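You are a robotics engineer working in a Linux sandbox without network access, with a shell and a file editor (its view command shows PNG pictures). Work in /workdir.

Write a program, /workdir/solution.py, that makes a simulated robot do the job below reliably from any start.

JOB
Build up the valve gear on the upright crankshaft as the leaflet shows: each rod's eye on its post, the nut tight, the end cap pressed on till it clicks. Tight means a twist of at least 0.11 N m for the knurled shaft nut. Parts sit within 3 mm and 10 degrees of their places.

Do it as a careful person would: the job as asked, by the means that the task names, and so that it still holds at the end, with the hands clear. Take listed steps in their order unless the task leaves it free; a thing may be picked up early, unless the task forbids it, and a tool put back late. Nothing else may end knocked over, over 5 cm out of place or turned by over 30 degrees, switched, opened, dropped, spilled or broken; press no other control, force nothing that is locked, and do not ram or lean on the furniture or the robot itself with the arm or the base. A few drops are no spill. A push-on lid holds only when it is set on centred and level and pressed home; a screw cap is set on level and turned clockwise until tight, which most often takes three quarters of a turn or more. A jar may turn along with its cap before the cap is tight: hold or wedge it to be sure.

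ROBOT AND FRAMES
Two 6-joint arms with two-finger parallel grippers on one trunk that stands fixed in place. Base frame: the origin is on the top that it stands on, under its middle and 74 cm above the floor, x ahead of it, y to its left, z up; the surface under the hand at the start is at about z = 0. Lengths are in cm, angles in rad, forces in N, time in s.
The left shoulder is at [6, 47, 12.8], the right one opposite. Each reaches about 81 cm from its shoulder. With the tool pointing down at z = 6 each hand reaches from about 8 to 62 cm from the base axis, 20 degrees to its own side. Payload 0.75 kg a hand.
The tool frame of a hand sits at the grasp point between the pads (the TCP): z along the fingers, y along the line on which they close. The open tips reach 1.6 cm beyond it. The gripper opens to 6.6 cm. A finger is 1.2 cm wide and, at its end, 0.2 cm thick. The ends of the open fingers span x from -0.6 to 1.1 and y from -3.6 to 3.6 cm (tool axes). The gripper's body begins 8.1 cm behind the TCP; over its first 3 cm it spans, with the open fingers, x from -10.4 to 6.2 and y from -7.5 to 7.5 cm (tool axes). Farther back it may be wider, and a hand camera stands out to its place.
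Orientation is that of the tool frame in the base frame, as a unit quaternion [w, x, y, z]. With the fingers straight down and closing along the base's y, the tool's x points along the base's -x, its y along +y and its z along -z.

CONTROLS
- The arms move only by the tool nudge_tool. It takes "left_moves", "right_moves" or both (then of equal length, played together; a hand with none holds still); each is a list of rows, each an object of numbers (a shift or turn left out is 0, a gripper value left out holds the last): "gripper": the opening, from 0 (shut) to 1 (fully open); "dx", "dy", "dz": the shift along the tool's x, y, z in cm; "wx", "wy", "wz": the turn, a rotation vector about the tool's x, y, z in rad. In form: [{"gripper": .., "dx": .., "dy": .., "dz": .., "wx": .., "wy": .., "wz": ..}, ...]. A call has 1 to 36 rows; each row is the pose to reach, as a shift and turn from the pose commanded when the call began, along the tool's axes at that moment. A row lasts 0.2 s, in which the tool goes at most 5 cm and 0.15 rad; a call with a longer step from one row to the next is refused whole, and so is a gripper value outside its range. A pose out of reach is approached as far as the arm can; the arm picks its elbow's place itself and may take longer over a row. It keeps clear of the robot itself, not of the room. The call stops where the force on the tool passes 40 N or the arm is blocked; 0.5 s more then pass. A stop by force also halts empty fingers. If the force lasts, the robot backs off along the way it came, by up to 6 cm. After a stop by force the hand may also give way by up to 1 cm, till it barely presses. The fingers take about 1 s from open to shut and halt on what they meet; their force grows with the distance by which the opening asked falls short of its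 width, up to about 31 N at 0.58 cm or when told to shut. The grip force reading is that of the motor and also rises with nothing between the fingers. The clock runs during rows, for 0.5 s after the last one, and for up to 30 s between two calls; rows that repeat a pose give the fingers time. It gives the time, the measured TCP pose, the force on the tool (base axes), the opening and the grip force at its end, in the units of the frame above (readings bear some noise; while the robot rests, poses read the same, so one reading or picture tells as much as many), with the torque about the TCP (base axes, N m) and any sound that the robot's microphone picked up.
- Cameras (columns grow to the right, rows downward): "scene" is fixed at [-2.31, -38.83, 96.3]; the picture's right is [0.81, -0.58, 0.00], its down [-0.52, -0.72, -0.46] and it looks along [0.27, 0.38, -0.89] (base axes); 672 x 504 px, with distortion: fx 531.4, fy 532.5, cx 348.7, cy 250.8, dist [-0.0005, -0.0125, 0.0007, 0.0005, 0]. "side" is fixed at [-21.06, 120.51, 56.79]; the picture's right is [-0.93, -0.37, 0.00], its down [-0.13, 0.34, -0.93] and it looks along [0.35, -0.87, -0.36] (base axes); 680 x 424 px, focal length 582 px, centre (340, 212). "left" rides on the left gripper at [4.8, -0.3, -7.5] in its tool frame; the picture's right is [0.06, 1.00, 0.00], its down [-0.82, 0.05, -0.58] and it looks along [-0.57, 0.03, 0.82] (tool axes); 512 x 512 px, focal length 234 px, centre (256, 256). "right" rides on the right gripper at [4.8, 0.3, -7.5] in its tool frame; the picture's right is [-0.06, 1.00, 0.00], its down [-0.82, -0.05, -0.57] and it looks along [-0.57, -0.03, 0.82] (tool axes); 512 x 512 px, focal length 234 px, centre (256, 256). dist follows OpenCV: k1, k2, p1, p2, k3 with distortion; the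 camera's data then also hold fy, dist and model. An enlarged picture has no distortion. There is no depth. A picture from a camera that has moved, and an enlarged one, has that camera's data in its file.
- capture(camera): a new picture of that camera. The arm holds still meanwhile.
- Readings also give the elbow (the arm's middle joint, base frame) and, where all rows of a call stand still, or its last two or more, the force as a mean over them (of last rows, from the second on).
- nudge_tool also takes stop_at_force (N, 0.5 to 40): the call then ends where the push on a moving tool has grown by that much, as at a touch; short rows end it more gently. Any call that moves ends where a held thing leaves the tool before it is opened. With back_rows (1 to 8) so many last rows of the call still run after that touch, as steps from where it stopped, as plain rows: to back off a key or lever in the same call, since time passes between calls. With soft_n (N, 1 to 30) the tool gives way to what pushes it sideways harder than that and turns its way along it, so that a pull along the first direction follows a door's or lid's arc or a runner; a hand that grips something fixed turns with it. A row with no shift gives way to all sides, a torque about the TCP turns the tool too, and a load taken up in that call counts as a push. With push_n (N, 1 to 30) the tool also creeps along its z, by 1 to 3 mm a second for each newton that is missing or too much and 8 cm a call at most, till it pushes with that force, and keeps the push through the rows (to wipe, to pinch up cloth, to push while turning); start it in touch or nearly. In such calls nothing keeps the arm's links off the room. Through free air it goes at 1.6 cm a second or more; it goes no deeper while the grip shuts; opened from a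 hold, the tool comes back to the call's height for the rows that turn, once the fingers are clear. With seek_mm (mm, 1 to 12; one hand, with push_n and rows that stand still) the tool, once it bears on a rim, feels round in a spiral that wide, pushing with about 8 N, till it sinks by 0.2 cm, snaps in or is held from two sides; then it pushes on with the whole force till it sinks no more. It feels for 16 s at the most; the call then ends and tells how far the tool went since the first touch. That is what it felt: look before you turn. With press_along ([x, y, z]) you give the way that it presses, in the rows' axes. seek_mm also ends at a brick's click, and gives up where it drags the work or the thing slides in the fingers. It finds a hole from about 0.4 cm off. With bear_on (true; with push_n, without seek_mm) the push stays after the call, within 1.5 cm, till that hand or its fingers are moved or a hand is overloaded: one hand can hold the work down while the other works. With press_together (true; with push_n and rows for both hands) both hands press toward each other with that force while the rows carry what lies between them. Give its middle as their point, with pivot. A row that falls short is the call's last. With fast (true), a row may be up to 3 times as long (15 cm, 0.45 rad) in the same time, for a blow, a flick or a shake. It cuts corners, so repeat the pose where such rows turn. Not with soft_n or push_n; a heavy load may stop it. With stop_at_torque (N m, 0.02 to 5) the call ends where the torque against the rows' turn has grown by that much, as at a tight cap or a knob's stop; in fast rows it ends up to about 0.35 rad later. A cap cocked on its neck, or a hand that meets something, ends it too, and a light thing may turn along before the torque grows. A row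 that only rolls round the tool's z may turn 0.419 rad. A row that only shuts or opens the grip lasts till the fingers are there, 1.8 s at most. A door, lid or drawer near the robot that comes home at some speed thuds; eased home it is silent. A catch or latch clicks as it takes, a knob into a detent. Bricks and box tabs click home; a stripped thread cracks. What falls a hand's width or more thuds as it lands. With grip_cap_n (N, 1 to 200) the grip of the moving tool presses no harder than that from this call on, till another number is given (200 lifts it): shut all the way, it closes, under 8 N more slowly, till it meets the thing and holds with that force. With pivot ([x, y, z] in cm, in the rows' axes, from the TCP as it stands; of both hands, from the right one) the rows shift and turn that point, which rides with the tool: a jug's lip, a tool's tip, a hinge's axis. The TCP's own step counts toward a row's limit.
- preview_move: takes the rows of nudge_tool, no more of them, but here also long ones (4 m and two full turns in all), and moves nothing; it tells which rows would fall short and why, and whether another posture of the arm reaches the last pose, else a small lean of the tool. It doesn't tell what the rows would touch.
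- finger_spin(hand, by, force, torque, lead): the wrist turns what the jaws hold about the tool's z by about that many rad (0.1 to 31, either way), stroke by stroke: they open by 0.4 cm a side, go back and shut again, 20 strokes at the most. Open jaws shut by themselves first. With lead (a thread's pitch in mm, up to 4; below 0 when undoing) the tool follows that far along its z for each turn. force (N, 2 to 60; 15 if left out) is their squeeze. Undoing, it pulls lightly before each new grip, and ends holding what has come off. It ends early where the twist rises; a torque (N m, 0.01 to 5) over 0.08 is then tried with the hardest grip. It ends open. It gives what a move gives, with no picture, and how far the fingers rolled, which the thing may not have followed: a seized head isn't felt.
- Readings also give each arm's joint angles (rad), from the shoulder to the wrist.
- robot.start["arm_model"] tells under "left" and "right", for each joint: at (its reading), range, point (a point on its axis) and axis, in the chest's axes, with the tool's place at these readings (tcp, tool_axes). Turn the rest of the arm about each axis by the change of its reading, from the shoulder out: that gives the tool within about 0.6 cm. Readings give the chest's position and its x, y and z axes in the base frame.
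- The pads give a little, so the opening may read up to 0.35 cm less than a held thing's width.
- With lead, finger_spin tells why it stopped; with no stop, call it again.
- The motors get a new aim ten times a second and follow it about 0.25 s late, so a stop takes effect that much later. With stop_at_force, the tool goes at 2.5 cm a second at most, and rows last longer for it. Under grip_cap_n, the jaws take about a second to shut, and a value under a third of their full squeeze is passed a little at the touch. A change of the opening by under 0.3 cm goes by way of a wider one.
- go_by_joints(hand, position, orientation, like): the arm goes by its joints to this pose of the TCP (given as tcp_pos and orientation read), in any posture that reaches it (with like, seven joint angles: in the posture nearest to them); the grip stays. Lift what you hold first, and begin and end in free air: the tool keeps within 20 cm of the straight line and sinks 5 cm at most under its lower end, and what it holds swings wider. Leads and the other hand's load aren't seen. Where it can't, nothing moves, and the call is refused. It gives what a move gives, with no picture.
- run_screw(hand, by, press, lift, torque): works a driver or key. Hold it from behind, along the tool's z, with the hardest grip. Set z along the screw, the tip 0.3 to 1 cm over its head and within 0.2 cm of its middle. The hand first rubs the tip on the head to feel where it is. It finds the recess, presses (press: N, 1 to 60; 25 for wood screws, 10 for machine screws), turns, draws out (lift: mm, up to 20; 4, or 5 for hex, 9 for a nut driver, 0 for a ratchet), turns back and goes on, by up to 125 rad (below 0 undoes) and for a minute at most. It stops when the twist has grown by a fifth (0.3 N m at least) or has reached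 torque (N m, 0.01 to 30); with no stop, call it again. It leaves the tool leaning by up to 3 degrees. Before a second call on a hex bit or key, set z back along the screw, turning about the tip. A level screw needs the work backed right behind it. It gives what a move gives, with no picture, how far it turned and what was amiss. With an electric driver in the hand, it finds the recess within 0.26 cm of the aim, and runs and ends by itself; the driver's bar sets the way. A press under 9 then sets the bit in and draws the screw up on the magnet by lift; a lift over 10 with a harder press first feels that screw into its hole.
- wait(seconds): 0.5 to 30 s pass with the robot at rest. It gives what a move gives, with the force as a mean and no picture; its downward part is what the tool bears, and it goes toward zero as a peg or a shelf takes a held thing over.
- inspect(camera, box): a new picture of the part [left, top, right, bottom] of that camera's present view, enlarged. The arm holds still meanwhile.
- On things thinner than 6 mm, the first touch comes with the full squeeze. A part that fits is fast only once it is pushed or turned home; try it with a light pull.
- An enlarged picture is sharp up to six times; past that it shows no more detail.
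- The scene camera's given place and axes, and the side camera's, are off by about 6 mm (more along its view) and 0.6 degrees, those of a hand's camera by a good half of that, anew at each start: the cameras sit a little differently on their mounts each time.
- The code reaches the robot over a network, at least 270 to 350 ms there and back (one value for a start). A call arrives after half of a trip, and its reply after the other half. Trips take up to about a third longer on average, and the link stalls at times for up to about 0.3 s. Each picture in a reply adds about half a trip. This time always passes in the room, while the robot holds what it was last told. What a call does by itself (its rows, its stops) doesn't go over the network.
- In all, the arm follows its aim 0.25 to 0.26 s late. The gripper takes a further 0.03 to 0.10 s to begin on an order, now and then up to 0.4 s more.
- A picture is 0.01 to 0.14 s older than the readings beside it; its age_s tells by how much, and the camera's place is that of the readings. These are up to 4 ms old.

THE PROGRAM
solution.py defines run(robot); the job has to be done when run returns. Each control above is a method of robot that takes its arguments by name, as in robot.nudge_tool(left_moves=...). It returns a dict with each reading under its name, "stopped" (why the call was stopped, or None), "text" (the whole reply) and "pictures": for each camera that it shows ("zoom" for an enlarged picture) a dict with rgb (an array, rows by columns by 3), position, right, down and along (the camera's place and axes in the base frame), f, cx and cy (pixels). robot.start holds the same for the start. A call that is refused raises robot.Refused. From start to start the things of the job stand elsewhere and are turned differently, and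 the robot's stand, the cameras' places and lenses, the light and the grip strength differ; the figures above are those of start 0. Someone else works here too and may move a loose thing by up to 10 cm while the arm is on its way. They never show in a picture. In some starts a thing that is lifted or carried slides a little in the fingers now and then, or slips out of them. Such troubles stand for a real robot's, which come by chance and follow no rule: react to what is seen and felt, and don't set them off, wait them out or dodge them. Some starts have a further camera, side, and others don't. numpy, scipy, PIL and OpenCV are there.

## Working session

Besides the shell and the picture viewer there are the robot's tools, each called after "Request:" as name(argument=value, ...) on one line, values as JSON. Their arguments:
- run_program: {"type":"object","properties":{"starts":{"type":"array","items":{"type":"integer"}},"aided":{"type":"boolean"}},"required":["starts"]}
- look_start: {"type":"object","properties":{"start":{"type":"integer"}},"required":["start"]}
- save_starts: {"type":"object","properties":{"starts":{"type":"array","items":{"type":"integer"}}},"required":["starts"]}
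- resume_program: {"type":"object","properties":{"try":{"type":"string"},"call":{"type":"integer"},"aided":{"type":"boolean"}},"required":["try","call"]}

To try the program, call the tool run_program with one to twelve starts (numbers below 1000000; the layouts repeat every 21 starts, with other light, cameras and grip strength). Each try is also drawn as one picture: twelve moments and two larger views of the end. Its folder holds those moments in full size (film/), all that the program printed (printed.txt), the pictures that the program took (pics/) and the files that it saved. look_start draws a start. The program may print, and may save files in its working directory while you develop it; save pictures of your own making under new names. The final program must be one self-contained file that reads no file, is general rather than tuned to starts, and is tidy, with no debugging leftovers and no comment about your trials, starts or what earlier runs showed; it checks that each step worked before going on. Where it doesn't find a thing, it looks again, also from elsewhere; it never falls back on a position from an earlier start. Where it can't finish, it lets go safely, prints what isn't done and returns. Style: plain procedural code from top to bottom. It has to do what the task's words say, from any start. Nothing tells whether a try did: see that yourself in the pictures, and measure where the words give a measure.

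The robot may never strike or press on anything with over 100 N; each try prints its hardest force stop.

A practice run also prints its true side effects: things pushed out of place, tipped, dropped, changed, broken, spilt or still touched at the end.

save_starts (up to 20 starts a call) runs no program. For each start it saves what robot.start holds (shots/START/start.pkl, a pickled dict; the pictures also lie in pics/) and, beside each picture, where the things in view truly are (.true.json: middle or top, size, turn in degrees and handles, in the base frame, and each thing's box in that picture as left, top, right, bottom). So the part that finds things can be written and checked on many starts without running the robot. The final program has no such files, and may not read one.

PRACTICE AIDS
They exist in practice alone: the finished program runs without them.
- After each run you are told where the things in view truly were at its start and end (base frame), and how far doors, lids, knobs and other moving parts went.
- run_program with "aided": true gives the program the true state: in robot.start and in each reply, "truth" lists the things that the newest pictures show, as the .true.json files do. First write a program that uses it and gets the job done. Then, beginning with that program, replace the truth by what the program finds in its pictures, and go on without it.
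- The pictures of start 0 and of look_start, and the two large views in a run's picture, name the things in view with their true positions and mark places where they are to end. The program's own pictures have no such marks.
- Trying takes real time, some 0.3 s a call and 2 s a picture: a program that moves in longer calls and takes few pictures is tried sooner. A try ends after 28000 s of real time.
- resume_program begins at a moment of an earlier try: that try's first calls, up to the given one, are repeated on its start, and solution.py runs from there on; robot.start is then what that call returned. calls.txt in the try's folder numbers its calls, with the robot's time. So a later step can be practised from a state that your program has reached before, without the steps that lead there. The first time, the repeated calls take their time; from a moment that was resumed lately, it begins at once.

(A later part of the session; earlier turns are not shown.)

```bash
cd /workdir; cat dev/src/d_models.py dev/src/e_travel.py
```

```text
# ---------------------------------------------------------------- the stand and the parts
# The stand's frame lies on the table under the shaft, x toward the back post, y toward the left post.
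# A part's frame lies under its bore, with the bore's flat toward -x, like the shaft's; a rod's eye is at +x.

SHAFT_RADIUS, SHAFT_FLAT, SHAFT_FOOT, SHOULDER_TOP, STUD_RADIUS, STUD_TOP = 0.595, 0.457, 8.0, 17.1, 0.388, 19.65
POSTS = {"left": (0, 7.6, 9.4), "right": (0, -7.6, 10.6), "back": (6.2, 0, 12.9)}
PLATE_TOP, RIM_TOP, PIN_LENGTH = 1.3, 1.3, 1.2
LEAFLET_LEAN = 0.49
BORE, BORE_FLAT, THROW = 0.624, 0.486, 0.4
PLATE = {"solids": [(box(-4.78, 7.75, -9.46, 9.46), 0, PLATE_TOP, "t"), (disc(0, 0, 1.95), PLATE_TOP, 2.1, "b")], "marks": []}


def flat_ring(radius, flat, z):
    half = np.arccos(flat / radius)
    width = radius * np.sin(half)
    return [(0, 0, radius, z, np.pi + half, 3 * np.pi - half), ((-flat, -width, z), (-flat, width, z))]


def bare_stand():
    half = np.arccos(SHAFT_FLAT / SHAFT_RADIUS)
    a = np.pi + np.linspace(half, 2 * np.pi - half, 30)
    solids = [PLATE["solids"][0], (disc(0, 0, 2.3), PLATE_TOP, 7.7, ""),
              (SHAFT_RADIUS * np.c_[np.cos(a), np.sin(a)], SHAFT_FOOT, SHOULDER_TOP, "s"),
              (disc(0, 0, STUD_RADIUS), SHOULDER_TOP, STUD_TOP - 0.1, "s")]
    marks = flat_ring(SHAFT_RADIUS, SHAFT_FLAT, SHOULDER_TOP) + [(0, 0, 0.3, STUD_TOP)]
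    for x, y, top in POSTS.values():
        solids += [(disc(x, y, 0.54), PLATE_TOP, top, "ts"), (disc(x, y, 0.242), top, top + PIN_LENGTH - 0.11, "s")]
        marks.append((x, y, 0.123, top + PIN_LENGTH))
    return {"solids": solids, "marks": marks}


def part(solids, marks, *, height, width, tips, radius, rings, colours, face=0.87, centre=(0, 0), keyed=False, length=0,
         even=True, lead=0.0, least=0.55):
    """width: between the fingers; tips: the fingertips' height; centre: where they grip; radius: the outline round it;
    rings: a height and the circles there by which it is spotted; face: the radius at which its colour shows;
    even: whether its outline is the same at any turn;
    lead: its head start over parts that look like a piece of it; least: the share of its edges that a fit must find."""
    return {"solids": solids, "marks": marks, "height": height, "width": width, "tips": tips, "radius": radius,
            "rings": rings, "colours": colours.split(), "face": face, "centre": np.array(centre, float), "keyed": keyed,
            "length": length, "even": even, "lead": lead, "least": least}


def sheave(x, y, colours):
    return part([(disc(x, y, 1.75), 0, 0.2, "t"), (disc(x, y, 1.4), 0.2, 1.2, "tbs")], flat_ring(BORE, BORE_FLAT, 1.2),
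                height=1.2, width=2.8, tips=0.45, radius=1.75, rings=(1.2, 1.4), colours=colours, face=1.15, centre=(x, y),
                keyed=True, even=False)


def rod(length, colours):
    shank = np.array([[1.7, -0.575], [length - 0.5, -0.343], [length - 0.5, 0.343], [1.7, 0.575]])
    solids = [(disc(0, 0, 1.8), 0, 0.9, "t"), (disc(length, 0, 0.64), 0, 0.9, "t"), (shank, 0.1, 0.8, "t"),
              (box(-0.77, 0.77, 1.5, 2.37), 0.1, 0.86, "t"), (box(-0.77, 0.77, -2.37, -1.5), 0.1, 0.86, "t")]
    return part(solids, [(0, 0, 1.42, 0.9), (length, 0, 0.288, 0.9)], height=0.9, width=1.05, tips=0.2, radius=length - 2.2,
                rings=(0.9, 1.8, 1.42), colours=colours, centre=(3.0, 0), keyed=True, length=length, even=False)


PARTS = {
    "bush": part([(disc(0, 0, 0.95), 0, 0.95, ""), (disc(0, 0, 1.3), 0.95, 1.16, "t"), (disc(0, 0, 1.26), 1.16, 1.2, "t")],
                 [(0, 0, 0.62, 1.2)], height=1.2, width=2.6, tips=0.5, radius=1.3, rings=(1.2, 1.28, 0.62), colours="gold glare"),
    "bright sheave": sheave(0, THROW, "grey glare"),
    "black sheave": sheave(0, -THROW, "dark grey"),
    "brass sheave": sheave(THROW, 0, "gold glare"),
    "bronze rod": rod(7.2, "gold glare"),
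    "green rod": rod(5.8, "green"),
    "collar": part([(disc(0, 0, 1.975), 0, 0.2, "t"), (disc(0, 0, 1.11), 0.2, 1.06, "tbs"), (disc(0, 0, 1.07), 1.06, 1.1, "t")],
                   [(0, 0, BORE, 1.1)], height=1.1, width=2.2, tips=0.42, radius=2.0, rings=(0.2, 1.975),
                   colours="grey dark glare", lead=0.12),
    "flywheel": part([(disc(0, 0, 2.83), 0, 1.4, "t")], flat_ring(BORE, BORE_FLAT, 1.4) + [(0, 0, 2.255, 1.4), (0, 0, 1.107, 1.4)],
                     height=1.4, width=5.7, tips=0.45, radius=2.85, rings=(1.4, 2.83, 2.255), colours="green", face=1.7,
                     keyed=True, lead=0.2),
    "coupling": part([(disc(0, 0, 1.5), 0, 1.0, "ts")],
                     flat_ring(BORE, BORE_FLAT, 1.0) + [(0, 1.225, 0.162, 1.0), (0, -1.225, 0.162, 1.0)],
                     height=1.0, width=3.0, tips=0.3, radius=1.5, rings=(1.0, 1.5, 0.62), colours="dark grey", keyed=True,
                     even=False),
    "nut": part([(disc(0, 0, 1.122), 0, 1.2, "t")], [(0, 0, 0.43, 1.2)], height=1.2, width=2.25, tips=0.4, radius=1.15,
                rings=(1.2, 1.11, 0.43), colours="gold glare", face=0.75, least=0.4),
    "cap": part([(disc(0, 0, 0.81), 0, 0.7, "ts"), (disc(0, 0, 0.72), 0.7, 1.15, "")], [(0, 0, 0.658, 1.3)], height=1.6,
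                width=1.6, tips=0.25, radius=0.8, rings=(0.8, 0.8), colours="gold glare", face=0.45, lead=-0.05),
}
SHEAVES = ("bright sheave", "brass sheave", "black sheave")


def turned_shape(name, discs, rings=()):
    """A round part with all the edges it may show in any posture: discs (radius, bottom, top) and rings on both faces."""
    x, y = PARTS[name]["centre"]
    return {"solids": [(disc(x, y, r), low, high, "tbs") for r, low, high in discs],
            "marks": [(x, y, r, z) for r in rings for z in (0, PARTS[name]["height"])]}


TUMBLED = {"bush": turned_shape("bush", [(0.95, 0, 0.95), (1.3, 0.95, 1.2)], [0.62]),
           **{name: turned_shape(name, [(1.75, 0, 0.2), (1.4, 0.2, 1.2)]) for name in SHEAVES},
           "collar": turned_shape("collar", [(1.975, 0, 0.2), (1.11, 0.2, 1.1)], [BORE]),
           "flywheel": turned_shape("flywheel", [(2.83, 0, 1.4)], [BORE, 1.107, 2.255]),
           "coupling": turned_shape("coupling", [(1.5, 0, 1.0)], [BORE]),
           "nut": turned_shape("nut", [(0.73, 0, 0.3), (1.122, 0.3, 1.2)], [0.46]),
           "cap": {"solids": [(disc(0, 0, 0.81), 0, 0.83, "tbs"), (disc(0, 0, 0.78), 0.83, 1.2, "s"), (disc(0, 0, 0.63), 1.2, 1.44, "t")],
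                   "marks": [(0, 0, 0.42, 0)]}}
TUMBLED["nut"]["marks"] += [(p, p + 0.8 * UP) for p in ring(0, 0, 1.125, 0.35, 0.5)[0]]

# The leaflet's steps: each part and its pose on the stand.
STEPS = [("bush", upright(0, 0, 8.0)),
         ("bright sheave", upright(0, 0, 9.2)),
         ("bronze rod", upright(0, THROW, 9.4, np.pi / 2)),
         ("black sheave", upright(0, 0, 10.4)),
         ("bronze rod", upright(0, -THROW, 10.6, -np.pi / 2)),
         ("collar", upright(0, 0, 11.6)),
         ("brass sheave", upright(0, 0, 12.7)),
         ("green rod", upright(THROW, 0, 12.9)),
         ("collar", upright(0, 0, 13.9)),
         ("flywheel", upright(0, 0, 15.0)),
         ("coupling", upright(0, 0, 16.4)),
         ("nut", upright(0, 0, 17.45)),
         ("cap", upright(0, 0, 18.85))]


def around(centre, radius, low=0.0, high=0.0):
    points = ring(0, 0, radius, 0, 0.8)[0] + centre
    return np.vstack([points + UP * low, points + UP * high])


def outline_points(name, T):
    model = PARTS[name]
    if model["length"]:
        shank = grid(np.arange(2.6, model["length"], 0.8), [-0.5, 0.5], [0.8])
        return apply(T, np.vstack([around((0, 0, 0), 2.4, 0, 0.9), shank, around((model["length"], 0, 0), 0.7, 0, 0.9)]))
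    return apply(T, around((*model["centre"], 0), model["radius"], 0, model["height"]))


def middle(name, T):
    return apply(T, (*PARTS[name]["centre"], PARTS[name]["height"] / 2))


def gap_to_part(name, T, points):
    """How far points on the table (x, y) lie outside a part's outline."""
    model = PARTS[name]
    if not model["length"]:
        return norm(points - middle(name, T)[:2], axis=1) - model["radius"]
    x, y = ((points - T[:2, 3]) @ about_z(heading(T))[:2, :2]).T
    return np.minimum(np.hypot(x, y) - 2.5, np.hypot(x - np.clip(x, 0, model["length"]), y) - 0.7)


def lowest_point(name, T):
    if PARTS[name]["length"]:
        return outline_points(name, T)[:, 2].min()
    solids = TUMBLED[name]["solids"] + PARTS[name]["solids"]
    return min(apply(T, (*shape[:2], z))[2] - shape[2] * np.sin(tilt(T))
               for shape, *ends, _ in solids for z in ends)


def placed_solids(model, T):
    """A model's solids at an upright pose, with no edges of their own."""
    flat = lambda points: apply(T, np.c_[points, np.zeros(len(points))])[:, :2]
    return [(disc(*flat([shape[:2]])[0], shape[2]) if shape.ndim == 1 else flat(shape), low + T[2, 3], high + T[2, 3], "")
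            for shape, low, high, _ in model["solids"]]


def built_stand():
    """The stand, with the parts that are on it hiding what lies behind them."""
    model = bare_stand()
    for name, seat in STEPS[:state["built"]]:
        model["solids"] += placed_solids(PARTS[name], seat)
    return model


def leaflet_edges():
    """The outline of the leaflet's face and of its dark panel; its frame lies under the middle of its foot."""
    marks = []
    for frame in (box(-21, 21, 0, 29.7), box(-19.5, -8.9, 0.9, 8.0)):
        corners = [(0.3 + s * np.sin(LEAFLET_LEAN), y, 0.3 + s * np.cos(LEAFLET_LEAN)) for y, s in frame]
        marks += list(zip(corners, corners[1:] + corners[:1]))
    return {"solids": [], "marks": marks}


def finger_edges(opening):
    marks = []
    for s in (1, -1):
        front, back = np.array([0.77, s * opening / 2, 1.55]), np.array([-0.155, s * opening / 2, 1.55])
        outer = front + (0, s * 0.395, 0)
        marks += [(front, back), (back, back + (-1.476, s * 0.416, -4)), (outer, outer + (0.6, s * 1.32, -3))]
    return {"solids": [], "marks": marks}


# ---------------------------------------------------------------- keeping clear of things

TRAVEL_HEIGHT = 25.0


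def grid(xs, ys, zs):
    return np.stack(np.meshgrid(xs, ys, zs), -1).reshape(-1, 3)


HAND_BODY = np.vstack([grid([-2.2, 0.2, 2.7], np.linspace(-7.5, 7.5, 11), [-8.1, -11]),
                       grid([4.2, 6.2], [-1.5, 0, 1.5], [-6.8, -9.5]),
                       grid([-4, -6, -8.2, -10.4], [-2.6, -0.9, 0.9, 2.6], [-10, -14]),
                       grid([-3.5, 0, 3.5], [-3.5, 0, 3.5], [-14, -17, -20, -23])])


def finger_points(opening):
    points = grid([-0.4, 0.9], [0, 0.5, 1], [TIP, 0.8, -0.2, -1.5, -3, -4.5, -6, -7.5])
    back = TIP - points[:, 2]
    points[:, 0] += np.sign(points[:, 0]) * 0.1 * back
    points[:, 1] = opening / 2 + 0.1 * back + points[:, 1] * (0.25 + 0.33 * back)
    return np.vstack([points, points * [1, -1, 1]])


def arm_points(hand, q, opening):
    T, elbow, wrist = links(hand, q + state[hand]["errors"][:6])
    forearm = wrist + np.outer(np.linspace(0, 1, 12), elbow - wrist) - 3.5 * UP
    own = [HAND_BODY, finger_points(opening)]
    if state[hand]["holds"]:
        own.append(outline_points(state[hand]["holds"], state[hand]["held"]))
    return np.vstack([apply(T, np.vstack(own)), forearm])


def pillars():
    """Upright cylinders (x, y, radius, bottom, top) round the stand, its rods, and the robot's mast and feet."""
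    local = [(0, 0, 0.9, 0, STUD_TOP + 0.6), (0, 0, 3.0, SHAFT_FOOT, SHOULDER_TOP + 0.4), (0, 0, 2.2, 0, SHAFT_FOOT)]
    for x, y, top in POSTS.values():
        local += [(x * k, y * k, 0.9, top - 1 if k < 1 else 0, top + PIN_LENGTH) for k in (0.5, 0.75, 1)]
    local = np.array(local)
    local[:, :2] = apply(state["stand"], np.c_[local[:, :2], local[:, 3]])[:, :2]
    return np.vstack([local, [(0, 0, 3.0, 0, 100), (0, 0, 5.5, 0, 6), (6, 47, 7.0, 0, 12), (6, -47, 7.0, 0, 12)]])


def clearance(hand, q, opening=FULL_OPENING, floor=None):
    """How far the arm stays from the stand, the mast, the leaflet, the walls and a given height, and its body from the trays."""
    points, around = arm_points(hand, q, opening), pillars()
    beside = np.hypot(points[:, :1] - around[:, 0], points[:, 1:2] - around[:, 1]) - around[:, 2]
    above = np.maximum(points[:, 2:] - around[:, 4], around[:, 3] - points[:, 2:])
    gaps = np.where((beside > 0) & (above > 0), np.hypot(beside, above), np.maximum(beside, above))
    x, y, z = apply(inv(state["leaflet"]), points).T
    leaflet = np.max([z * np.sin(LEAFLET_LEAN) - x * np.cos(LEAFLET_LEAN), -x, abs(y) - 21, z - 26.5], axis=0) - 0.6
    waist, shoulder = q[:2] + state[hand]["errors"][:2]
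    elbow_out = 30 * np.sin(-shoulder) * np.sin(waist) + 5.5 * abs(np.cos(waist)) + 2 * abs(np.sin(waist))
    walls = min(points[:, 1].min() + 53, 2 * (8.6 - elbow_out) + 20 * (hand == "left"))
    gap = min(gaps.min(), leaflet.min(), walls, points[:len(HAND_BODY), 2].min() - 1.2)
    return gap if floor is None else min(gap, points[:, 2].min() - floor)


def effort(a, b):
    return (abs(b - a) * [1.4, 1.4, 1.1, 1, 1, 0.6]).max() + 0.1 * abs(b - a).sum()


def some_posture(hand, start, goal, dice):
    """A random posture with the fingers more or less down, its waist and wrist roll between those of two others."""
    while True:
        waist, roll = (start + (goal - start) * np.clip(dice.uniform(-0.7, 1.7, 6), 0, 1))[[0, 5]]
        way = about_z(-SIDE[hand] * (waist + dice.normal(0, 0.05)))[:, 0]
        place = np.r_[(SHOULDER[hand] + dice.uniform(22, 55) * way)[:2], dice.uniform(9, 32)]
        q = solve(hand, hand_down(hand, place, np.arctan2(-way[1], -way[0]), dice.uniform(-0.4, 0.7)))
        if q is not None:
            return np.r_[q[:5], roll]


def route(hand, start, goal, margin=2.5):
    """Postures to go through, joint by joint, so that the arm keeps clear of things; None if there are none."""
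    opening, dice = state[hand]["width"], state["dice"]
    room = lambda q: clearance(hand, q, opening, floor=2.5)
    tight = [(q, room(q)) for q in (start, goal)]

    def clear(a, b):
        count = int(effort(a, b) / 0.06) + 2
        for i in sorted(range(1, count + 1), key=lambda i: i * 0.618 % 1):
            q = a + (b - a) * i / count
            if room(q) < min(margin, *(gap - 0.2 + 1.6 * margin * effort(end, q) for end, gap in tight)):
                return False
        return True

    def shortened(path):
        far = next(i for i in range(len(path) - 1, 0, -1) if i == 1 or clear(path[0], path[i]))
        return [path[far]] + (shortened(path[far:]) if far < len(path) - 1 else [])

    if clear(start, goal):
        return [goal]
    vias = sorted((some_posture(hand, start, goal, dice) for _ in range(150)), key=lambda q: effort(start, q) + effort(q, goal))
    for via in vias[:60]:
        if clear(start, via) and clear(via, goal):
            return [via, goal]
    trees = [[start]], [[goal]]
    for attempt in range(1200):
        grown, other, wish = trees[attempt % 2], trees[1 - attempt % 2], some_posture(hand, start, goal, dice)
        branch = min(grown, key=lambda path: effort(path[-1], wish))
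        q = branch[-1] + (wish - branch[-1]) * min(1, dice.uniform(0.1, 0.8) / effort(branch[-1], wish))
        if clear(branch[-1], q):
            grown.append(branch + [q])
            meeting = min(other, key=lambda path: effort(path[-1], q))
            if clear(q, meeting[-1]):
                return shortened((branch + [q] + meeting[::-1])[::1 - 2 * (attempt % 2)])
    return None


def travel(hand, goal):
    """Goes by a clear way to the joint readings goal; more gently with a part in the fingers, the arm stretched or little room."""
    roomy = route(hand, state[hand]["q"], goal)
    path = roomy or route(hand, state[hand]["q"], goal, 1.2)
    if path is None:
        raise Trouble("no clear way for the %s arm" % hand)
    for q in path:
        if state[hand]["holds"] or min(q[2], state[hand]["q"][2]) < 1.0 or not roomy:
            follow(hand, [q], 3.0 if roomy else 1.5)
        else:
            swing(hand, q)


def park(hand):
    home = hand_down(hand, (40, 37 * SIDE[hand], TRAVEL_HEIGHT), np.pi)
    if norm((tool_pose(hand) - home)[:3, 3]) > 4:
        travel(hand, solve(hand, home))


def make_way(hand):
    park(HANDS[1 - HANDS.index(hand)])
```

```bash
cd /workdir; cat dev/src/g_survey.py
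```

```text
# ---------------------------------------------------------------- finding and measuring the parts

def flat_scores(picture, model, T):
    """For each turn of a part about its axis, in steps of 3 degrees, how clearly the picture has the bore's flat there."""
    a, radii = np.radians(np.arange(0, 360, 3)), np.arange(0.42, 0.7, 0.01)
    points = np.stack([np.outer(np.cos(a), radii), np.outer(np.sin(a), radii), np.full((120, len(radii)), model["height"])], -1)
    view = np.log(tones_at(picture, apply(T, points), 1.4))
    slope = norm(np.gradient(view, axis=1), axis=2)
    slope = slope / (slope.max(1, keepdims=True) + 0.02)
    span = np.arange(-11, 12)
    columns = np.rint((BORE_FLAT / np.cos(np.radians(3 * span)) - 0.42) / 0.01).astype(int)
    rows = (np.arange(120)[:, None] + 60 + span) % 120
    return (slope[rows, columns] - slope[:, 18:23].max(1)[rows]).mean(1)


def measure(picture, camera, name, guess, span, turns, prior, covered=None, about_ring=False):
    """Searches round a guess for a part, up to span away and at the given turns; returns its pose and score."""
    model = PARTS[name]
    local, centre = inv(guess) @ camera, np.r_[(0, 0) if about_ring else model["centre"], model["height"]]
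    size = 160
    cell = max(2.2 * (span + model["radius"] + 3 * about_ring) / size, 0.04)
    spectrum = smooth_spectrum(plan_view(picture, local, centre, size, cell, covered), max(0.7, 0.05 / cell))
    ticks = (np.arange(size) - size // 2) * cell
    near = np.hypot(*np.meshgrid(ticks, ticks)) <= span
    found = []
    for yaw in [0] if model["even"] else turns:
        place = pose(centre) @ upright(0, 0, 0, yaw) @ pose(-centre)
        scores = match_map(spectrum, model, local, centre, place, cell) * near
        row, column = np.unravel_index(scores.argmax(), scores.shape)
        found.append((scores.max(), shifted(place, (ticks[column], ticks[row], 0))))
    T = inv(local) @ max(found, key=lambda f: f[0])[1]
    scale = picture["f"] / T[2, 3]
    step = max(0.04, 5 / scale)
    T, score, _ = fit([picture], model, T, np.clip(0.1 * scale, 4, 14), step, prior, covered, 2.0)
    if model["keyed"] and not model["centre"].any() and len(turns) > 12:
        T = T @ upright(0, 0, 0, np.radians(3 * flat_scores(picture, model, T).argmax()))
    T, score, _ = fit([picture], model, T, 4, step, prior, covered)
    return camera @ T, score


def likeness(picture, camera, name, T, covered):
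    """How well the picture has both a part's outline and its inner marks, in their place and direction."""
    model, local, size, cell = PARTS[name], inv(T) @ camera, 160, 0.07
    centre = np.r_[model["centre"], model["height"]]
    spectrum = smooth_spectrum(plan_view(picture, local, centre, size, cell, covered), 0.5)
    with_edges = lambda which: {**model, "solids": [(*solid[:3], which) for solid in model["solids"]]}
    halves = ({**model, "marks": []}, with_edges("")) if model["marks"] else (with_edges("tb"), with_edges("s"))
    shares = [match_map(spectrum, half, local, centre, np.eye(4), cell)[size // 2, size // 2] for half in halves]
    return np.sqrt(np.maximum(shares, 0).prod())


def colour_of(picture, camera, name, T):
    model = PARTS[name]
    points = around((*model["centre"], 0.7 * model["height"]), model["face"])
    points = grid(np.linspace(2.4, 4.6, 6), [-0.15, 0.15], [0.8]) if model["length"] else points
    r, g, b = np.median(tones_at(picture, apply(inv(camera) @ T, points)[None], 0.7)[0], 0) - 25
    if g > 1.25 * r + 8:
        return "green"
    return "glare" if min(r, g) > 220 else "gold" if r - b > 0.19 * (r + b) + 8 else "dark" if r < 70 else "grey"


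def has_own_colour(picture, camera, name, T):
    return colour_of(picture, camera, name, T) in PARTS[name]["colours"]


def tumbled_at(name, place, yaw, over):
    """The pose of a part that lies on place, tipped over by that angle with its top toward yaw."""
    T = pose(place, about_z(yaw) @ about_y(over)) @ pose(-middle(name, np.eye(4)))
    return shifted(T, UP * (place[2] - lowest_point(name, T)))


def posture_maps(picture, camera, covered, name, place, size, cell):
    """For each angle by which a part may be tipped: the poses tried and, at each shift from place, the best one's
    number and the length of the picture's edges that it explains."""
    plane = place + UP * 0.8
    spectrum = smooth_spectrum(plan_view(picture, camera, plane, size, cell, covered), max(0.7, 0.07 / cell))
    for over in (0, 0.35, 0.8, 1.22, 1.57, 1.91, 2.35, 2.8, np.pi):
        poses = [tumbled_at(name, place, yaw, over) for yaw in np.radians(np.arange(0, 360, 15 if 0 < over < 3 else 360))]
        fields = [stamp(TUMBLED[name], camera, plane, T, size, cell) for T in poses]
        scores = np.array([fft.ifft2(spectrum * np.conj(fft.fft2(field))).real - 0.2 * np.count_nonzero(field) for field in fields])
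        yield poses, scores.argmax(0), scores.max(0) * cell


def right_way_round(picture, camera, name, T):
    """Of the two poses that give the same outline: the flywheel is alike on both faces, the coupling has pins on its top."""
    other = T @ pose(UP * PARTS[name]["height"], HEAD_DOWN)
    if name == "coupling":
        facing, away = sorted((T, other), key=lambda T: -T[:3, 2] @ (camera[:3, 3] - middle(name, T)))
        r, _, b = tones_at(picture, apply(inv(camera) @ facing, ring(0, 0, 1.225, 1.0, 0.05)[0])[None], 1.4)[0].T
        warmth = np.log(r / b)
        return facing if np.percentile(warmth, 96) - np.median(warmth) > 0.15 else away
    return other if name == "flywheel" and T[2, 2] < 0 else T


def posture_of(picture, camera, covered, name, place, span):
    """Searches round a place on the table for a round part in any posture. Takes the one that explains the most edges, with a
    bias toward those in which a part rests by itself; returns it and the share of its edges seen in their weakest direction."""
    model, size = TUMBLED[name], 128
    cell = 2.1 * (span + PARTS[name]["radius"] + 0.4) / size
    ticks, found = (np.arange(size) - size // 2) * cell, []
    near, scale = np.hypot(*np.meshgrid(ticks, ticks)) <= span, picture["f"] / norm(camera[:3, 3] - place)
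    for poses, best, scores in posture_maps(picture, camera, covered, name, place, size, cell):
        row, column = np.unravel_index(np.where(near, scores, -np.inf).argmax(), scores.shape)
        T = inv(camera) @ shifted(poses[best[row, column]], (ticks[column], ticks[row], 0))
        T = camera @ fit([picture], model, T, np.clip(0.15 * scale, 4, 14), 0.08, (0.3, 0.3, 0.3, 0.15, 0.15, 0.01), covered)[0]
        field = stamp(model, camera, middle(name, T), T, 160, 0.05)
        view = fft.ifft2(smooth_spectrum(plan_view(picture, camera, middle(name, T), 160, 0.05, covered), 0.5))
        shares, ways = (fft.ifftshift(view) * np.conj(field)).real[field != 0], field[field != 0]
        least = min(np.average(np.r_[shares, 0], weights=np.r_[abs(ways + way) ** 8, 1]) for way in (1, 1j, -1, -1j))
        explained = (shares - 0.3).sum() * (1.25 if abs(np.sin(2 * tilt(T))) < 0.25 else 1)
        found.append((explained if least > 0.15 else least - 1000, T, least))
    _, T, share = max(found, key=lambda f: f[0])
    return right_way_round(picture, camera, name, T), share


def parts_left():
    return [name for name, _ in STEPS[state["built"]:]]


def sheaves_left():
    return [name for name in parts_left() if name in SHEAVES] or SHEAVES


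def renamed(item, name):
    """The same sheave, taken for one whose flat lies another way."""
    old, new = (complex(*PARTS[n]["centre"]) for n in (item["name"], name))
    return {**item, "name": name, "pose": item["pose"] @ upright(0, 0, 0, np.angle(old / new))}


def named_by_flat(picture, camera, item):
    """A sheave under the name that its flat and its colour bear out best."""
    def support(other):
        scores = flat_scores(picture, PARTS[other["name"]], inv(camera) @ other["pose"])
        return scores[np.arange(-3, 4)].max() + 0.2 * has_own_colour(picture, camera, other["name"], other["pose"])

    return max((renamed(item, name) for name in sheaves_left()), key=support)


def overlap(a, b):
    return any(gap_to_part(p["name"], p["pose"], middle(q["name"], q["pose"])[None, :2])[0] < 0.2 for p, q in ((a, b), (b, a)))


def floor_under(point):
    """The point below on the stand's plate, or else between the heights of the table and a tray's floor."""
    x, y, _ = apply(inv(state["stand"]), point)
    return np.r_[point[:2], PLATE_TOP if -4.8 < x < 7.8 and abs(y) < 9.5 else 0.2]


def ring_candidates(picture, camera, covered, centre, half):
    """Places where the picture has the circles of some part, the clearest first."""
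    size, cell, eye = 32 * int(half / 1.6 + 3), 0.1, camera[:3, 3]
    plane = floor_under(centre) + UP
    spectrum, found = smooth_spectrum(plan_view(picture, camera, plane, size, cell, covered), 0.6), []
    for name in [name for name in PARTS if name not in SHEAVES[1:]]:
        z, *radii = PARTS[name]["rings"]
        scale = (eye[2] - plane[2]) / (eye[2] - plane[2] + 1 - z)
        scores = match_map(spectrum, {"solids": [], "marks": [(0, 0, r * scale, 0) for r in radii]}, camera, plane, pose(plane), cell)
        for row, column in zip(*np.nonzero((scores == ndimage.maximum_filter(scores, 15)) & (scores > 0.38))):
            ray = plane + np.array([column - size // 2, row - size // 2, 0]) * cell - eye
            floor = floor_under(eye + ray)[2]
            place = np.r_[(eye + ray * (floor + z - eye[2]) / ray[2])[:2], floor]
            found.append((scores[row, column] + PARTS[name]["lead"], name, place))
    return sorted(found, key=lambda f: -f[0])[:40]


def doubts(item):
    """How often such a sighting has led to nothing."""
    return sum(old["name"] == item["name"] and overlap(old, item) for old in state["doubted"])


def spot_parts(picture, camera, covered, centre, half):
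    """The loose parts that a picture shows round centre."""
    found = []
    for promise, name, place in ring_candidates(picture, camera, covered, centre, half):
        model, is_rod = PARTS[name], PARTS[name]["length"] > 0
        if any(other["score"] > promise + 0.1 and gap_to_part(other["name"], other["pose"], place[None, :2])[0] < 0 for other in found):
            continue
        guess = pose(place - np.r_[model["centre"], 0] * (not is_rod))
        T, _ = measure(picture, camera, name, guess, 0.5, np.radians(np.arange(0, 360, 5 if is_rod else 20)),
                       (0.3, 0.3, 0.25, 0.01, 0.01, 0.1), covered, is_rod)
        colour = colour_of(picture, camera, name, T)
        item = {"name": name, "pose": upright(*T[:3, 3], heading(T)), "sure": False}
        if name in SHEAVES:
            item = renamed(item, max(sheaves_left(), key=lambda other: colour in PARTS[other]["colours"]))
        match = likeness(picture, camera, name, T, covered) - 0.15 * (doubts(item) + (colour not in PARTS[item["name"]]["colours"]))
        if match > 0.45:
            found = with_part(found, {**item, "score": match + model["lead"]})
    return found


def spot_tumbled(picture, camera, covered, centre, half, name, known):
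    """Things round centre, other than the known parts, that may be this round part in some posture."""
    size, cell, found = 32 * int(half / 1.6 + 2), 0.1, []
    scores = np.max([scores for _, _, scores in posture_maps(picture, camera, covered, name, floor_under(centre), size, cell)], 0)
    rows, columns = np.nonzero((scores == ndimage.maximum_filter(scores, 21)) & (scores > 0.8))
    aside = np.rint(ring(0, 0, (PARTS[name]["radius"] + 0.8) / cell, 0, 1)[0]).astype(int)
    scores[rows, columns] -= 0.7 * scores[(rows[:, None] + aside[:, 1]) % size, (columns[:, None] + aside[:, 0]) % size].max(1)
    places = (np.c_[columns, rows] - size // 2)[np.argsort(-scores[rows, columns])] * cell + centre[:2]
    for other in known:
        places = places[gap_to_part(other["name"], other["pose"], places) > 0]
    for place in places[:6]:
        T, share = posture_of(picture, camera, covered, name, floor_under(np.r_[place, 0]), 0.8)
        item = {"name": name, "pose": T, "sure": False}
        score = share - 0.15 * (doubts(item) + (not has_own_colour(picture, camera, name, T)))
        print('hunch',name,place,'%.2f %.2f %.2f'%(share,score,tilt(T)))
        if score > 0.27 and not any(overlap(item, other) for other in known):
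            found.append({**item, "score": score / 2, "stray": True})
    return found


def with_part(items, item):
    """The list with item in place of weaker sightings at its place."""
    rivals = [other for other in items if overlap(other, item)]
    if any(other["sure"] > item["sure"] or other["sure"] == item["sure"] and other["score"] > item["score"] for other in rivals):
        return items
    return [other for other in items if not overlap(other, item)] + [item]


def forget(item):
    for kind in ("loose", "hunches"):
        state[kind] = [other for other in state[kind] if other is not item]


def note_clutter(picture, camera, covered, centre, half):
    """Notes where on the table the picture shows edges: rims, parts and other things that lie there."""
    size, cell, centre = int(half / 0.125) * 2, 0.125, np.r_[centre[:2], 0.8]
    rows, columns = np.nonzero(abs(plan_view(picture, camera, centre, size, cell, covered)) > 0.75)
    old = state["clutter"]
    seen = apply(inv(camera), np.c_[old, np.full(len(old), centre[2])])
    renewed = inside(picture, pixels(picture, seen)) & ~covered(seen) & (abs(old - centre[:2]).max(1) < half)
    state["clutter"] = np.vstack([old[~renewed], (np.c_[columns, rows] - size // 2) * cell + centre[:2]])


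def rims_beside(picture, camera, covered, name, T):
    """Points on the long, sharp, straight edges beside a round part: the rims of trays and of the stand's plate."""
    size, cell, centre, turns = 260, 0.05, np.r_[middle(name, T)[:2], RIM_TOP], np.radians(np.arange(180))
    field = plan_view(picture, camera, centre, size, cell, covered)
    rows, columns = np.nonzero(abs(field) > 0.15)
    at, value = columns + 1j * rows - size // 2 * (1 + 1j), field[rows, columns]
    keep = abs(at) * cell > PARTS[name]["radius"]
    at, value = at[keep], value[keep]
    agreeing = [(value * np.exp(-2j * a)).real > 0.95 * abs(value) for a in turns]
    turned = [at[use] * np.exp(-1j * a) for a, use in zip(turns, agreeing)]
    lengths = np.array([np.bincount(np.rint(p.real).astype(int) + size, abs(value[use]) * cell, 2 * size)
                        for p, use in zip(turned, agreeing)], float)
    lengths -= ndimage.uniform_filter1d(lengths, 9, axis=1)
    points = np.zeros(0)
    for i, j in zip(*np.nonzero((lengths == ndimage.maximum_filter(lengths, (15, 5))) & (lengths > 1.2))):
        along = turned[i].imag[abs(turned[i].real - (j - size)) < 1]
        if abs(j - size) * cell > PARTS[name]["radius"] - 0.1 and len(np.unique(along // 4)) * 4 * cell > 4.9:
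            points = np.r_[points, (j - size + 1j * np.arange(*np.percentile(along, [2, 98]), 3)) * np.exp(1j * turns[i]) * cell]
    return np.c_[points.real, points.imag, np.zeros(len(points))] + centre


def may_be(item, name):
    """A sheave that has not been seen upright from close by may be any sheave."""
    return item["name"] == name or name in SHEAVES and item["name"] in SHEAVES and (not item["sure"] or tilt(item["pose"]) > 0)


def unaccounted(name):
    """Whether more parts of this kind are still to be put on than have been sighted."""
    kin = SHEAVES if name in SHEAVES else [name]
    return sum(other in kin for other in parts_left()) > sum(item["name"] in kin for item in state["loose"] + state["hunches"])


def overlook(target, turned=0.0, sought=None, half=14):
    """Brings a hand's camera over a place on the table and notes what lies round it, or one sought part in any posture."""
    views = []
    for hand in HANDS:
        for lean in (0, 0.2, -0.25, 0.4, -0.5, 0.6):
            for roll_by in (0, 0.8, -0.8):
                q = viewpoint(hand, target, 32, lean, roll_by + turned, 0, 0.12)
                if q is not None and clearance(hand, q, floor=15) > 2.5:
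                    views.append((abs(lean) + 0.1 * abs(roll_by) + 0.01 * norm(target - SHOULDER[hand]), hand, q))
    if not views:
        return
    _, hand, q = min(views, key=lambda view: view[0])
    make_way(hand)
    if state[hand]["width"] < FULL_OPENING - 0.3:
        grip(hand, FULL_OPENING)
    travel(hand, q)
    view = photograph(hand, around(target, half), 1.0), camera_pose(hand), behind_work(hand)
    note_clutter(*view, target, half)
    items = spot_parts(*view, target, half)
    for item in items:
        if sought is None or may_be(item, sought) or unaccounted(item["name"]):
            stray = sought is not None and not any(overlap(item, other) and not other.get("stray") for other in state["loose"])
            state["loose"] = with_part(state["loose"], {**item, "stray": stray})
    known = [item for item in state["loose"] if item["score"] > 0.55] + [item for item in items if item["score"] > 0.72]
    if sought in TUMBLED and not any(item["name"] == sought and item.get("stray") for item in known):
        state["hunches"] += spot_tumbled(*view, target, half, sought, known)
    note_survey(hand,view,target,items+state["hunches"])


def table_places(shift=0.0):
    """Places from which the pictures cover all that the hands can reach."""
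    return [np.array([x - shift, y + shift, 0.5]) for row, y in enumerate(np.arange(-33.5, 39, 18)) for x in (15, 33, 51)[::(-1) ** row]]


def best_sighting(name):
    """The likeliest loose part of that name; one that has gone astray comes first, as it may lie on another."""
    items = [item for item in state["loose"] + state["hunches"] if may_be(item, name)]
    return max(items, key=lambda item: (item.get("stray", False), item["name"] == name, item["score"]), default=None)


def plan_search(lost=None):
    """Plans where to look for a part: round the place where one went astray, then everywhere, twice."""
    shifts = () if lost is None else ((0, 0), (9, 9), (-9, 9), (-9, -9), (9, -9))
    state.update(lost=lost, leads=[(np.r_[lost[:2] + shift, 0.5], 0) for shift in shifts],
                 rounds=[(place, turned) for turned, shift in ((1.0, 0), (-1.0, 6)) for place in table_places(shift)])


def find(name):
    """A sighting of a loose part; where one is lacking, goes on with the search."""
    while not best_sighting(name) or state["leads"] and unaccounted(name):
        if not state["rounds"]:
            raise Missing("the %s is not found within reach" % name)
        state["mishap"] = True
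        overlook(*(state["leads"] or state["rounds"]).pop(0), name)
    return best_sighting(name)
```

```bash
cd /workdir; cat dev/src/h_handle.py
```

```text
# ---------------------------------------------------------------- picking up and putting down

HOVER = 5.0
OVER_STUD = STUD_TOP + 1.9


def opening_for(name, T=np.eye(4)):
    """How far the fingers open for a part; for a tumbled one, wide enough for its flange."""
    model = PARTS[name]
    return min((2 * model["radius"] if tilt(T) > 0 and name in TUMBLED else model["width"]) + 1.0, FULL_OPENING)


def held_pose(hand, q=None):
    return tool_pose(hand, q) @ state[hand]["held"]


def at_height(T, z):
    return shifted(T, UP * (z - T[2, 3]))


def eased(hand, T, held, most=0.16):
    """Joint readings that hold a part at T, tipped away from the shoulder no more than the arm's reach requires."""
    for lean in np.arange(0, most + 0.001, 0.02):
        R = turn(lean * np.cross(outward(hand, T[:3, 3]), UP))
        q = solve(hand, pose(T[:3, 3], R @ T[:3, :3]) @ inv(held))
        if q is not None:
            return q
    return None


def delivery(hand, index, held):
    """The pose in which the hand can set a part that it holds this way on its seat, or None."""
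    name, seat = STEPS[index]
    seat = state["stand"] @ seat
    if not PARTS[name]["keyed"]:
        way = -outward(hand, seat[:3, 3])
        seat = seat @ upright(0, 0, 0, np.arctan2(way[1], way[0]) - heading(seat @ inv(held)))
    rod = PARTS[name]["length"] > 0
    level_from = seat[2, 3] + 2 if rod else max(seat[2, 3], SHOULDER_TOP) + 0.5
    path = [eased(hand, seat, held, 0), eased(hand, at_height(seat, level_from), held, 0.04),
            eased(hand, at_height(seat, OVER_STUD), held)]
    if any(q is None or abs(q[5]) > JOINT_HIGH[5] - 0.08 for q in path) or rod and held[0, 0] < 0:
        return None
    return seat


def column_is_clear(hand, T, opening):
    """Whether the tool can go straight between T and its hovering place above."""
    path = []
    for rise in (HOVER, HOVER / 2, 0, -0.4):
        path.append(solve(hand, shifted(T, UP * rise)))
        if path[-1] is None or abs(path[-1][5]) > JOINT_HIGH[5] - 0.04 or abs(path[-1][5] - path[0][5]) > 1:
            return False
    return all(clearance(hand, q, opening) > 0.6 for q in path[:3])


def pitched(yaw, pitch):
    """The hand's orientation with the camera's side toward yaw and lowered by pitch."""
    return about_z(yaw) @ about_y(pitch) @ HEAD_DOWN


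def levelling_pitch(held):
    """The hand's pitch at which a part that it holds this way is upright."""
    return np.arctan2(-held[0, 2], -held[2, 2])


def pinch_point(name, T):
    """Where the fingertips close on a part; on a tumbled one, under the middle of its widest disc that is off the floor."""
    model = PARTS[name]
    if tilt(T) == 0 or name not in TUMBLED:
        return apply(T, (*model["centre"], model["tips"]))
    floor = lowest_point(name, T)
    discs = [(shape[2], apply(T, (*shape[:2], (low + high) / 2))) for shape, low, high, _ in TUMBLED[name]["solids"]]
    point = max(discs, key=lambda d: (d[1][2] > floor + 0.4, d[0]))[1]
    return np.r_[point[:2], max(point[2] - 0.55, floor + 0.3)]


def grasp_pose(point, R, opening):
    """A leaning hand pinches near the lower corner of its pads, high enough for both fingertips to clear the table."""
    corner = 0.7 * np.clip(R[2, 0], -0.55, 0.55)
    rise = (0.46 - abs(corner)) * abs(R[2, 0]) + max(0, (opening / 2 + 0.1) * abs(R[2, 1]) - 0.2)
    return pose(point + UP * rise - R @ (PINCH - (corner, 0, 0)), R)


def finger_gaps(goal, opening, points):
    """How far points lie from the open fingers and the space between them."""
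    x, y, z = (apply(inv(goal), points) - PINCH).T
    return np.max([abs(x) - 0.46 + 0.3 * z, abs(y) - opening / 2 - 0.4 + 0.44 * z, z], axis=0)


def grips(hand, item, level_only=False):
    """Tool poses in which the hand can take a loose part, each with its cost, the best first."""
    name, T = item["name"], item["pose"]
    point, opening, found = pinch_point(name, T), opening_for(name, T), []
    others = [outline_points(other["name"], other["pose"]) for other in state["loose"] if not overlap(other, item)]
    solid = np.vstack([item.get("rims", np.zeros((0, 3))), *others])
    solid = solid[norm(solid - point, axis=1) < 7]
    vague = state["clutter"][norm(state["clutter"] - point[:2], axis=1) < 6]
    vague = vague[gap_to_part(name, T, vague) > 0.35]
    vague = np.c_[vague, np.full(len(vague), point[2] + 0.4)]
    inward = np.angle(-outward(hand, point)[:2] @ [1, 1j])
    yaws = heading(T) + np.array([0, np.pi]) if PARTS[name]["length"] else inward + np.radians(np.arange(0, 360, 6))
    turns = [(pitched(yaw, 0), along) for yaw in yaws for along in (0, -0.2, 0.2)]
    if not level_only:
        turns += [(hand_down(hand, point, yaw, lean)[:3, :3], 0) for lean in np.arange(-5, 5) * 0.15 if lean for yaw in yaws]
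        turns += [(pitched(yaw, pitch), 0) for pitch in (-0.7, -0.6, -0.45, -0.25, 0.25, 0.45, 0.6, 0.7) for yaw in yaws]
    back = shifted(tool_pose(hand), -UP * HOVER)
    for R, along in turns:
        if max(abs(R[2, 1]), abs(R[:, 1] @ T[:3, 2])) * PARTS[name]["width"] > 0.6:
            continue
        goal = grasp_pose(point + along * R[:, 0], R, opening)
        gap = finger_gaps(goal, opening, solid).min(initial=1)
        cost = 6 / (1 + np.exp((gap - 0.1) / 0.08)) + 4 * max(-gap, 0) + 2 * abs(along)
        cost += np.exp(-(np.maximum(finger_gaps(goal, opening, vague), 0) / 0.3) ** 2).sum() / (45 if item["sure"] else 15)
        cost += sum(4 * (old[:3, 1] @ R[:, 1]) ** 8 for old in state["shunned"] if norm((old - goal)[:2, 3]) < 2)
        pitch = levelling_pitch(R.T @ T[:3, :3])
        cost += 3 * np.arccos(min(-R[2, 2], 1)) + 8 * abs(pitch - np.clip(pitch, -0.75, 1.0)) + 10 * abs(R[:, 1] @ T[:3, 2])
        cost += 0.15 * abs(wrap(heading(R) - inward))
        cost -= 0.5 * item.get("looks", 0) * (norm((back - goal)[:3, 3]) < 3 and np.trace(back[:3, :3].T @ R) > 2.98)
        found.append((cost, goal))
    return ((cost, goal) for cost, goal in sorted(found, key=lambda f: f[0]) if column_is_clear(hand, goal, opening))


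def direct_grips(item, index):
    """For each hand that can take a part straight to its seat, the cost and tool pose of its best grip."""
    for hand in HANDS if item["name"] == STEPS[index][0] and tilt(item["pose"]) == 0 else ():
        far = norm((state["stand"][:3, 3] - SHOULDER[hand])[:2])
        for cost, goal in grips(hand, item, True) if far < 59 else ():
            if delivery(hand, index, inv(goal) @ item["pose"]) is not None:
                yield cost + 0.25 * max(far - 50, 0), hand, goal
                break


def best_grip(item, index):
    """The hand and tool pose for taking a loose part, and whether it can go straight to its seat so held; or None."""
    found = [(*option, True) for option in direct_grips(item, index)]
    found += [(cost + 3, hand, goal, False) for hand in HANDS for cost, goal in islice(grips(hand, item), 1)]
    return min(found, key=lambda f: f[0])[1:] if found else None


def closer_sighting(picture, camera, covered, item):
    """Measures a loose part in a picture from close by; returns the new sighting, or None if it is not there.
    Once something has gone amiss, the part may lie in any posture."""
    name, T, is_rod = item["name"], item["pose"], PARTS[item["name"]]["length"] > 0
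    if state["mishap"] and not is_rod:
        T, share = posture_of(picture, camera, covered, name, floor_under(middle(name, T)), max(2.0, 1.2 * PARTS[name]["radius"]))
        note('posture',name,picture,inv(camera)@T,share,'%.2f'%tilt(T),model=TUMBLED[name],covered=covered)
        if tilt(T) > 0.12:
            share -= 0.15 * (not has_own_colour(picture, camera, name, T))
            return {"name": name, "pose": T, "score": share + 0.2, "sure": True} if share > PARTS[name]["least"] - 0.12 else None
        T = pose(middle(name, T) - middle(name, np.eye(4)))
    tipped = 0.15 if state["mishap"] and is_rod else 0.01
    prior, turns = (0.3, 0.3, 0.3, tipped, tipped, 0.1), np.radians(np.arange(0, 360, 4 if is_rod else 10))
    T = measure(picture, camera, name, T, 2.0, turns, prior, covered)[0]
    if name in SHEAVES:
        other = named_by_flat(picture, camera, {"name": name, "pose": T})
        name = other["name"]
        T = measure(picture, camera, name, other["pose"], 0.3, [0], prior, covered)[0]
    match = likeness(picture, camera, name, T, covered)
    note('look',name,picture,inv(camera)@T,match,to_vector(inv(item["pose"])@T),covered=covered)
    T = T if is_rod and tilt(T) > 0.07 else upright(*T[:3, 3], heading(T))
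    return {"name": name, "pose": T, "score": match + PARTS[name]["lead"], "sure": True} if match > 0.42 else None


def give_up(item):
    forget(item)
    state["doubted"].append(item)


def look_at_part(hand, item):
    """Puts a sighting from close by in place of an earlier one, and returns it; None if the part is not there."""
    name, camera, covered = item["name"], camera_pose(hand), behind_work(hand)
    centre, half = middle(name, item["pose"]), min(PARTS[name]["radius"] + 2.2, 5)
    picture = photograph(hand, np.vstack([around(centre, half), outline_points(name, item["pose"])]), 1.05)
    note_clutter(picture, camera, covered, centre, half + 1)
    seen = closer_sighting(picture, camera, covered, item)
    if seen is None:
        print('GONE',name,centre,item['score'])
        give_up(item)
        if item["score"] > 0.55:
            plan_search(centre)
        return None
    forget(item)
    seen["looks"] = item.get("looks", 0) + 1
    if name in TUMBLED:
        seen["rims"] = np.vstack([item.get("rims", np.zeros((0, 3))), rims_beside(picture, camera, covered, seen["name"], seen["pose"])])
    state["loose"] = [other for other in state["loose"] if not overlap(other, seen)] + [seen]
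    state["hunches"] = [other for other in state["hunches"] if other["name"] != seen["name"]]
    return seen


def look_at_held(hand, on_stand=False):
    """Measures how the part sits in the fingers and notes it. Returns whether it is seen there."""
    name, guess, camera = state[hand]["holds"], held_pose(hand), camera_pose(hand)
    picture, covered = photograph(hand, outline_points(name, guess), 1.25), behind_fingers(hand)
    if on_stand:
        covered = behind(bare_stand(), inv(camera) @ state["stand"], covered)
    turns = np.radians(np.arange(-20, 21, 4) if on_stand or PARTS[name]["length"] else np.arange(0, 360, 10))
    T, score = measure(picture, camera, name, guess, 0.8, turns, (0.3, 0.3, 0.3, 0.1, 0.1, 0.1), covered)
    note('held',name,picture,inv(camera)@T,score,to_vector(inv(guess)@T),covered=covered)
    if score > PARTS[name]["least"]:
        state[hand]["held"] = inv(tool_pose(hand)) @ T
    return score > PARTS[name]["least"]


def fingers_hold(hand, name, tumbled=False):
    if tumbled and name in TUMBLED:
        return any(-0.35 < state[hand]["width"] - 2 * shape[2] < 0.03 for shape, *_ in TUMBLED[name]["solids"])
    return -0.35 < state[hand]["width"] - PARTS[name]["width"] < 0.12


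def take(hand, item, goal):
    name, T, item["looks"] = item["name"], item["pose"], 0
    state[hand]["opening"], level = opening_for(name, T), upright(*pinch_point(name, T), 0)
    slide(hand, shifted(goal, UP * 1.7), opening=state[hand]["opening"])
    home_in(hand, shifted(level, UP * 1.7), inv(goal) @ level, 0.2, 0.6, 0.06)
    state["shunned"].append(goal)
    for height in (0.7, 0):
        slide(hand, shifted(goal, UP * height), 1.0)
        if (tool_pose(hand) - goal)[2, 3] > height + 0.3 and state["reply"][hand + "_ft_force"][2] > 12:
            raise Trouble("a fingertip lands on something beside the %s" % name)
    home_in(hand, level, inv(goal) @ level, 0.12, 0.12, 0.03, 4)
    if (tool_pose(hand) - goal)[2, 3] > 0.3:
        raise Trouble("the fingers do not get down beside the %s" % name)
    print('at grasp',(tool_pose(hand)-goal)[:3,3])
    grip(hand, 0)
    print('width',state[hand]['width'],state['reply'][hand+'_grasp_force'])
    forget(item)
    if not fingers_hold(hand, name, tilt(T) > 0):
        state["doubted"] += [item] * (state[hand]["width"] > 0.9)
        plan_search(level[:3, 3])
        raise Trouble("the fingers did not close on the %s" % name)
    state["shunned"].pop()
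    state[hand].update(holds=name, held=inv(goal) @ T)
    state["clutter"] = state["clutter"][gap_to_part(name, T, state["clutter"]) > 0.6]
    slide(hand, shifted(goal, UP * HOVER))


def open_fingers(hand):
    state[hand]["holds"] = None
    grip(hand, max(state[hand]["opening"], state[hand]["width"] + 0.6))


def free_spots(shape):
    """Poses on the bare table or a tray's floor that leave room round these points (x, y), the roomiest and handiest first."""
    taken = cKDTree(np.vstack([state["clutter"], apply(state["stand"], grid(np.arange(-5, 8), np.arange(-9, 10), [0]))[:, :2],
                               *[outline_points(item["name"], item["pose"])[:, :2] for item in state["loose"]]]))
    spots = [upright(x, y, 0, yaw) for x, y, yaw in grid(np.arange(10, 47, 2.0), np.arange(-36, 37, 2.0), np.arange(12) * np.pi / 6)]
    rooms = [taken.query(np.vstack([apply(T, shape), T[:3, 3]])[:, :2], distance_upper_bound=3)[0].min() for T in spots]
    costs = [np.hypot(T[0, 3] - 14, T[1, 3]) / 10 - min(room, 2.5) for T, room in zip(spots, rooms)]
    return [spots[i] for i in np.argsort(costs) if rooms[i] > 0.8]


def release_pose(hand):
    """The tool pose over the origin that holds its part on the table, as nearly upright as the hand's body allows."""
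    name, held = state[hand]["holds"], state[hand]["held"]
    pitch = levelling_pitch(held)
    T = pose(R=pitched(0, np.clip(pitch, -0.8, np.clip(pitch - 0.45, 0.8, 1.2))))
    lowest = min(lowest_point(name, T @ held), apply(T, HAND_BODY)[:, 2].min() - 1.9, apply(T, PINCH)[2] - 0.2)
    return shifted(T, -np.r_[middle(name, T @ held)[:2], lowest])


def set_down(hand, index):
    """Puts the held part where a hand can take it on to its seat. One that cannot be brought upright is let go
    tipped toward that as far as may be, so that it topples the rest of the way."""
    name, opening = state[hand]["holds"], state[hand]["opening"]
    stays = abs(levelling_pitch(state[hand]["held"])) < 0.75 and look_at_held(hand)
    release, held = release_pose(hand), state[hand]["held"]
    for spot in free_spots(np.vstack([outline_points(name, release @ held), apply(release, finger_points(opening)[::8])])):
        goal, T = spot @ release, spot @ release @ held
        landed = {"name": name, "pose": upright(*T[:2, 3], 0.2, heading(T)), "score": 2, "sure": True, "stray": True}
        if (column_is_clear(hand, goal, opening) and (not stays or any(direct_grips(landed, index)))
                and route(hand, state[hand]["q"], solve(hand, shifted(goal, UP * HOVER)))):
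            break
    else:
        raise Trouble("there is no free place for the %s" % name)
    travel(hand, solve(hand, shifted(goal, UP * HOVER)))
    for height in (1.2, -0.35) if stays else (2.6, 1.6, 0.6, -0.35):
        slide(hand, shifted(goal, UP * height), 0.8 if height < 1 else 2.0, free=False)
        if (tool_pose(hand) - goal)[2, 3] > height + 0.9:
            break
    print('set down',name,'%.2f %.2f'%(levelling_pitch(held),tilt(T)),goal[:3,3],(tool_pose(hand)-goal)[:3,3],stays)
    if stays and (tool_pose(hand) - goal)[2, 3] > 0.9:
        state["clutter"] = np.vstack([state["clutter"], outline_points(name, T)[:, :2]])
        raise Trouble("something lies where the %s was to go" % name)
    open_fingers(hand)
    if stays:
        state["loose"].append(landed)
    else:
        plan_search(spot[:3, 3])
    slide(hand, shifted(goal, UP * HOVER))


def hover_over(index):
    """Brings a hand over the part of a step and measures it.
    Returns the sighting, the hand, its grasp and whether that leads straight to the seat."""
    name, item = STEPS[index][0], None
    for _ in range(25):
        seen = item is not None and may_be(item, name)
        item = item if seen else find(name)
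        choice = best_grip(item, index)
        if choice is None:
            print('UNREACHABLE',item['name'],item['pose'][:3,3])
            give_up(item)
            item = None
            continue
        hand, goal, _ = choice
        change = to_vector(inv(tool_pose(hand)) @ shifted(goal, UP * HOVER))
        if seen and norm(change[:3]) < 3 and norm(change[3:]) < 0.5:
            return item, *choice
        make_way(hand)
        if state[hand]["width"] < min(opening_for(name, item["pose"]) + 2, FULL_OPENING) - 0.3:
            grip(hand, FULL_OPENING)
        travel(hand, solve(hand, shifted(goal, UP * HOVER)))
        item = look_at_part(hand, item)
    raise Trouble("there is no way to take the %s" % name)


def fetch(index):
    """Takes up the part of a step so that it can be put on; returns the hand that holds it."""
    for _ in range(8):
        item, hand, goal, direct = hover_over(index)
        print('take',item['name'],hand,'direct',direct,item['pose'][:3,3],'tilt %.2f lean %.2f'%(tilt(item['pose']),np.arccos(-goal[2,2])),'gap %.2f'%finger_gaps(goal,opening_for(item['name'],item['pose']),item.get('rims',np.zeros((0,3)))).min(initial=1),where(item['name']) if state['mishap'] else '')
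        take(hand, item, goal)
        if direct:
            return hand
        set_down(hand, index)
    raise Trouble("the %s cannot be brought within reach" % STEPS[index][0])
```

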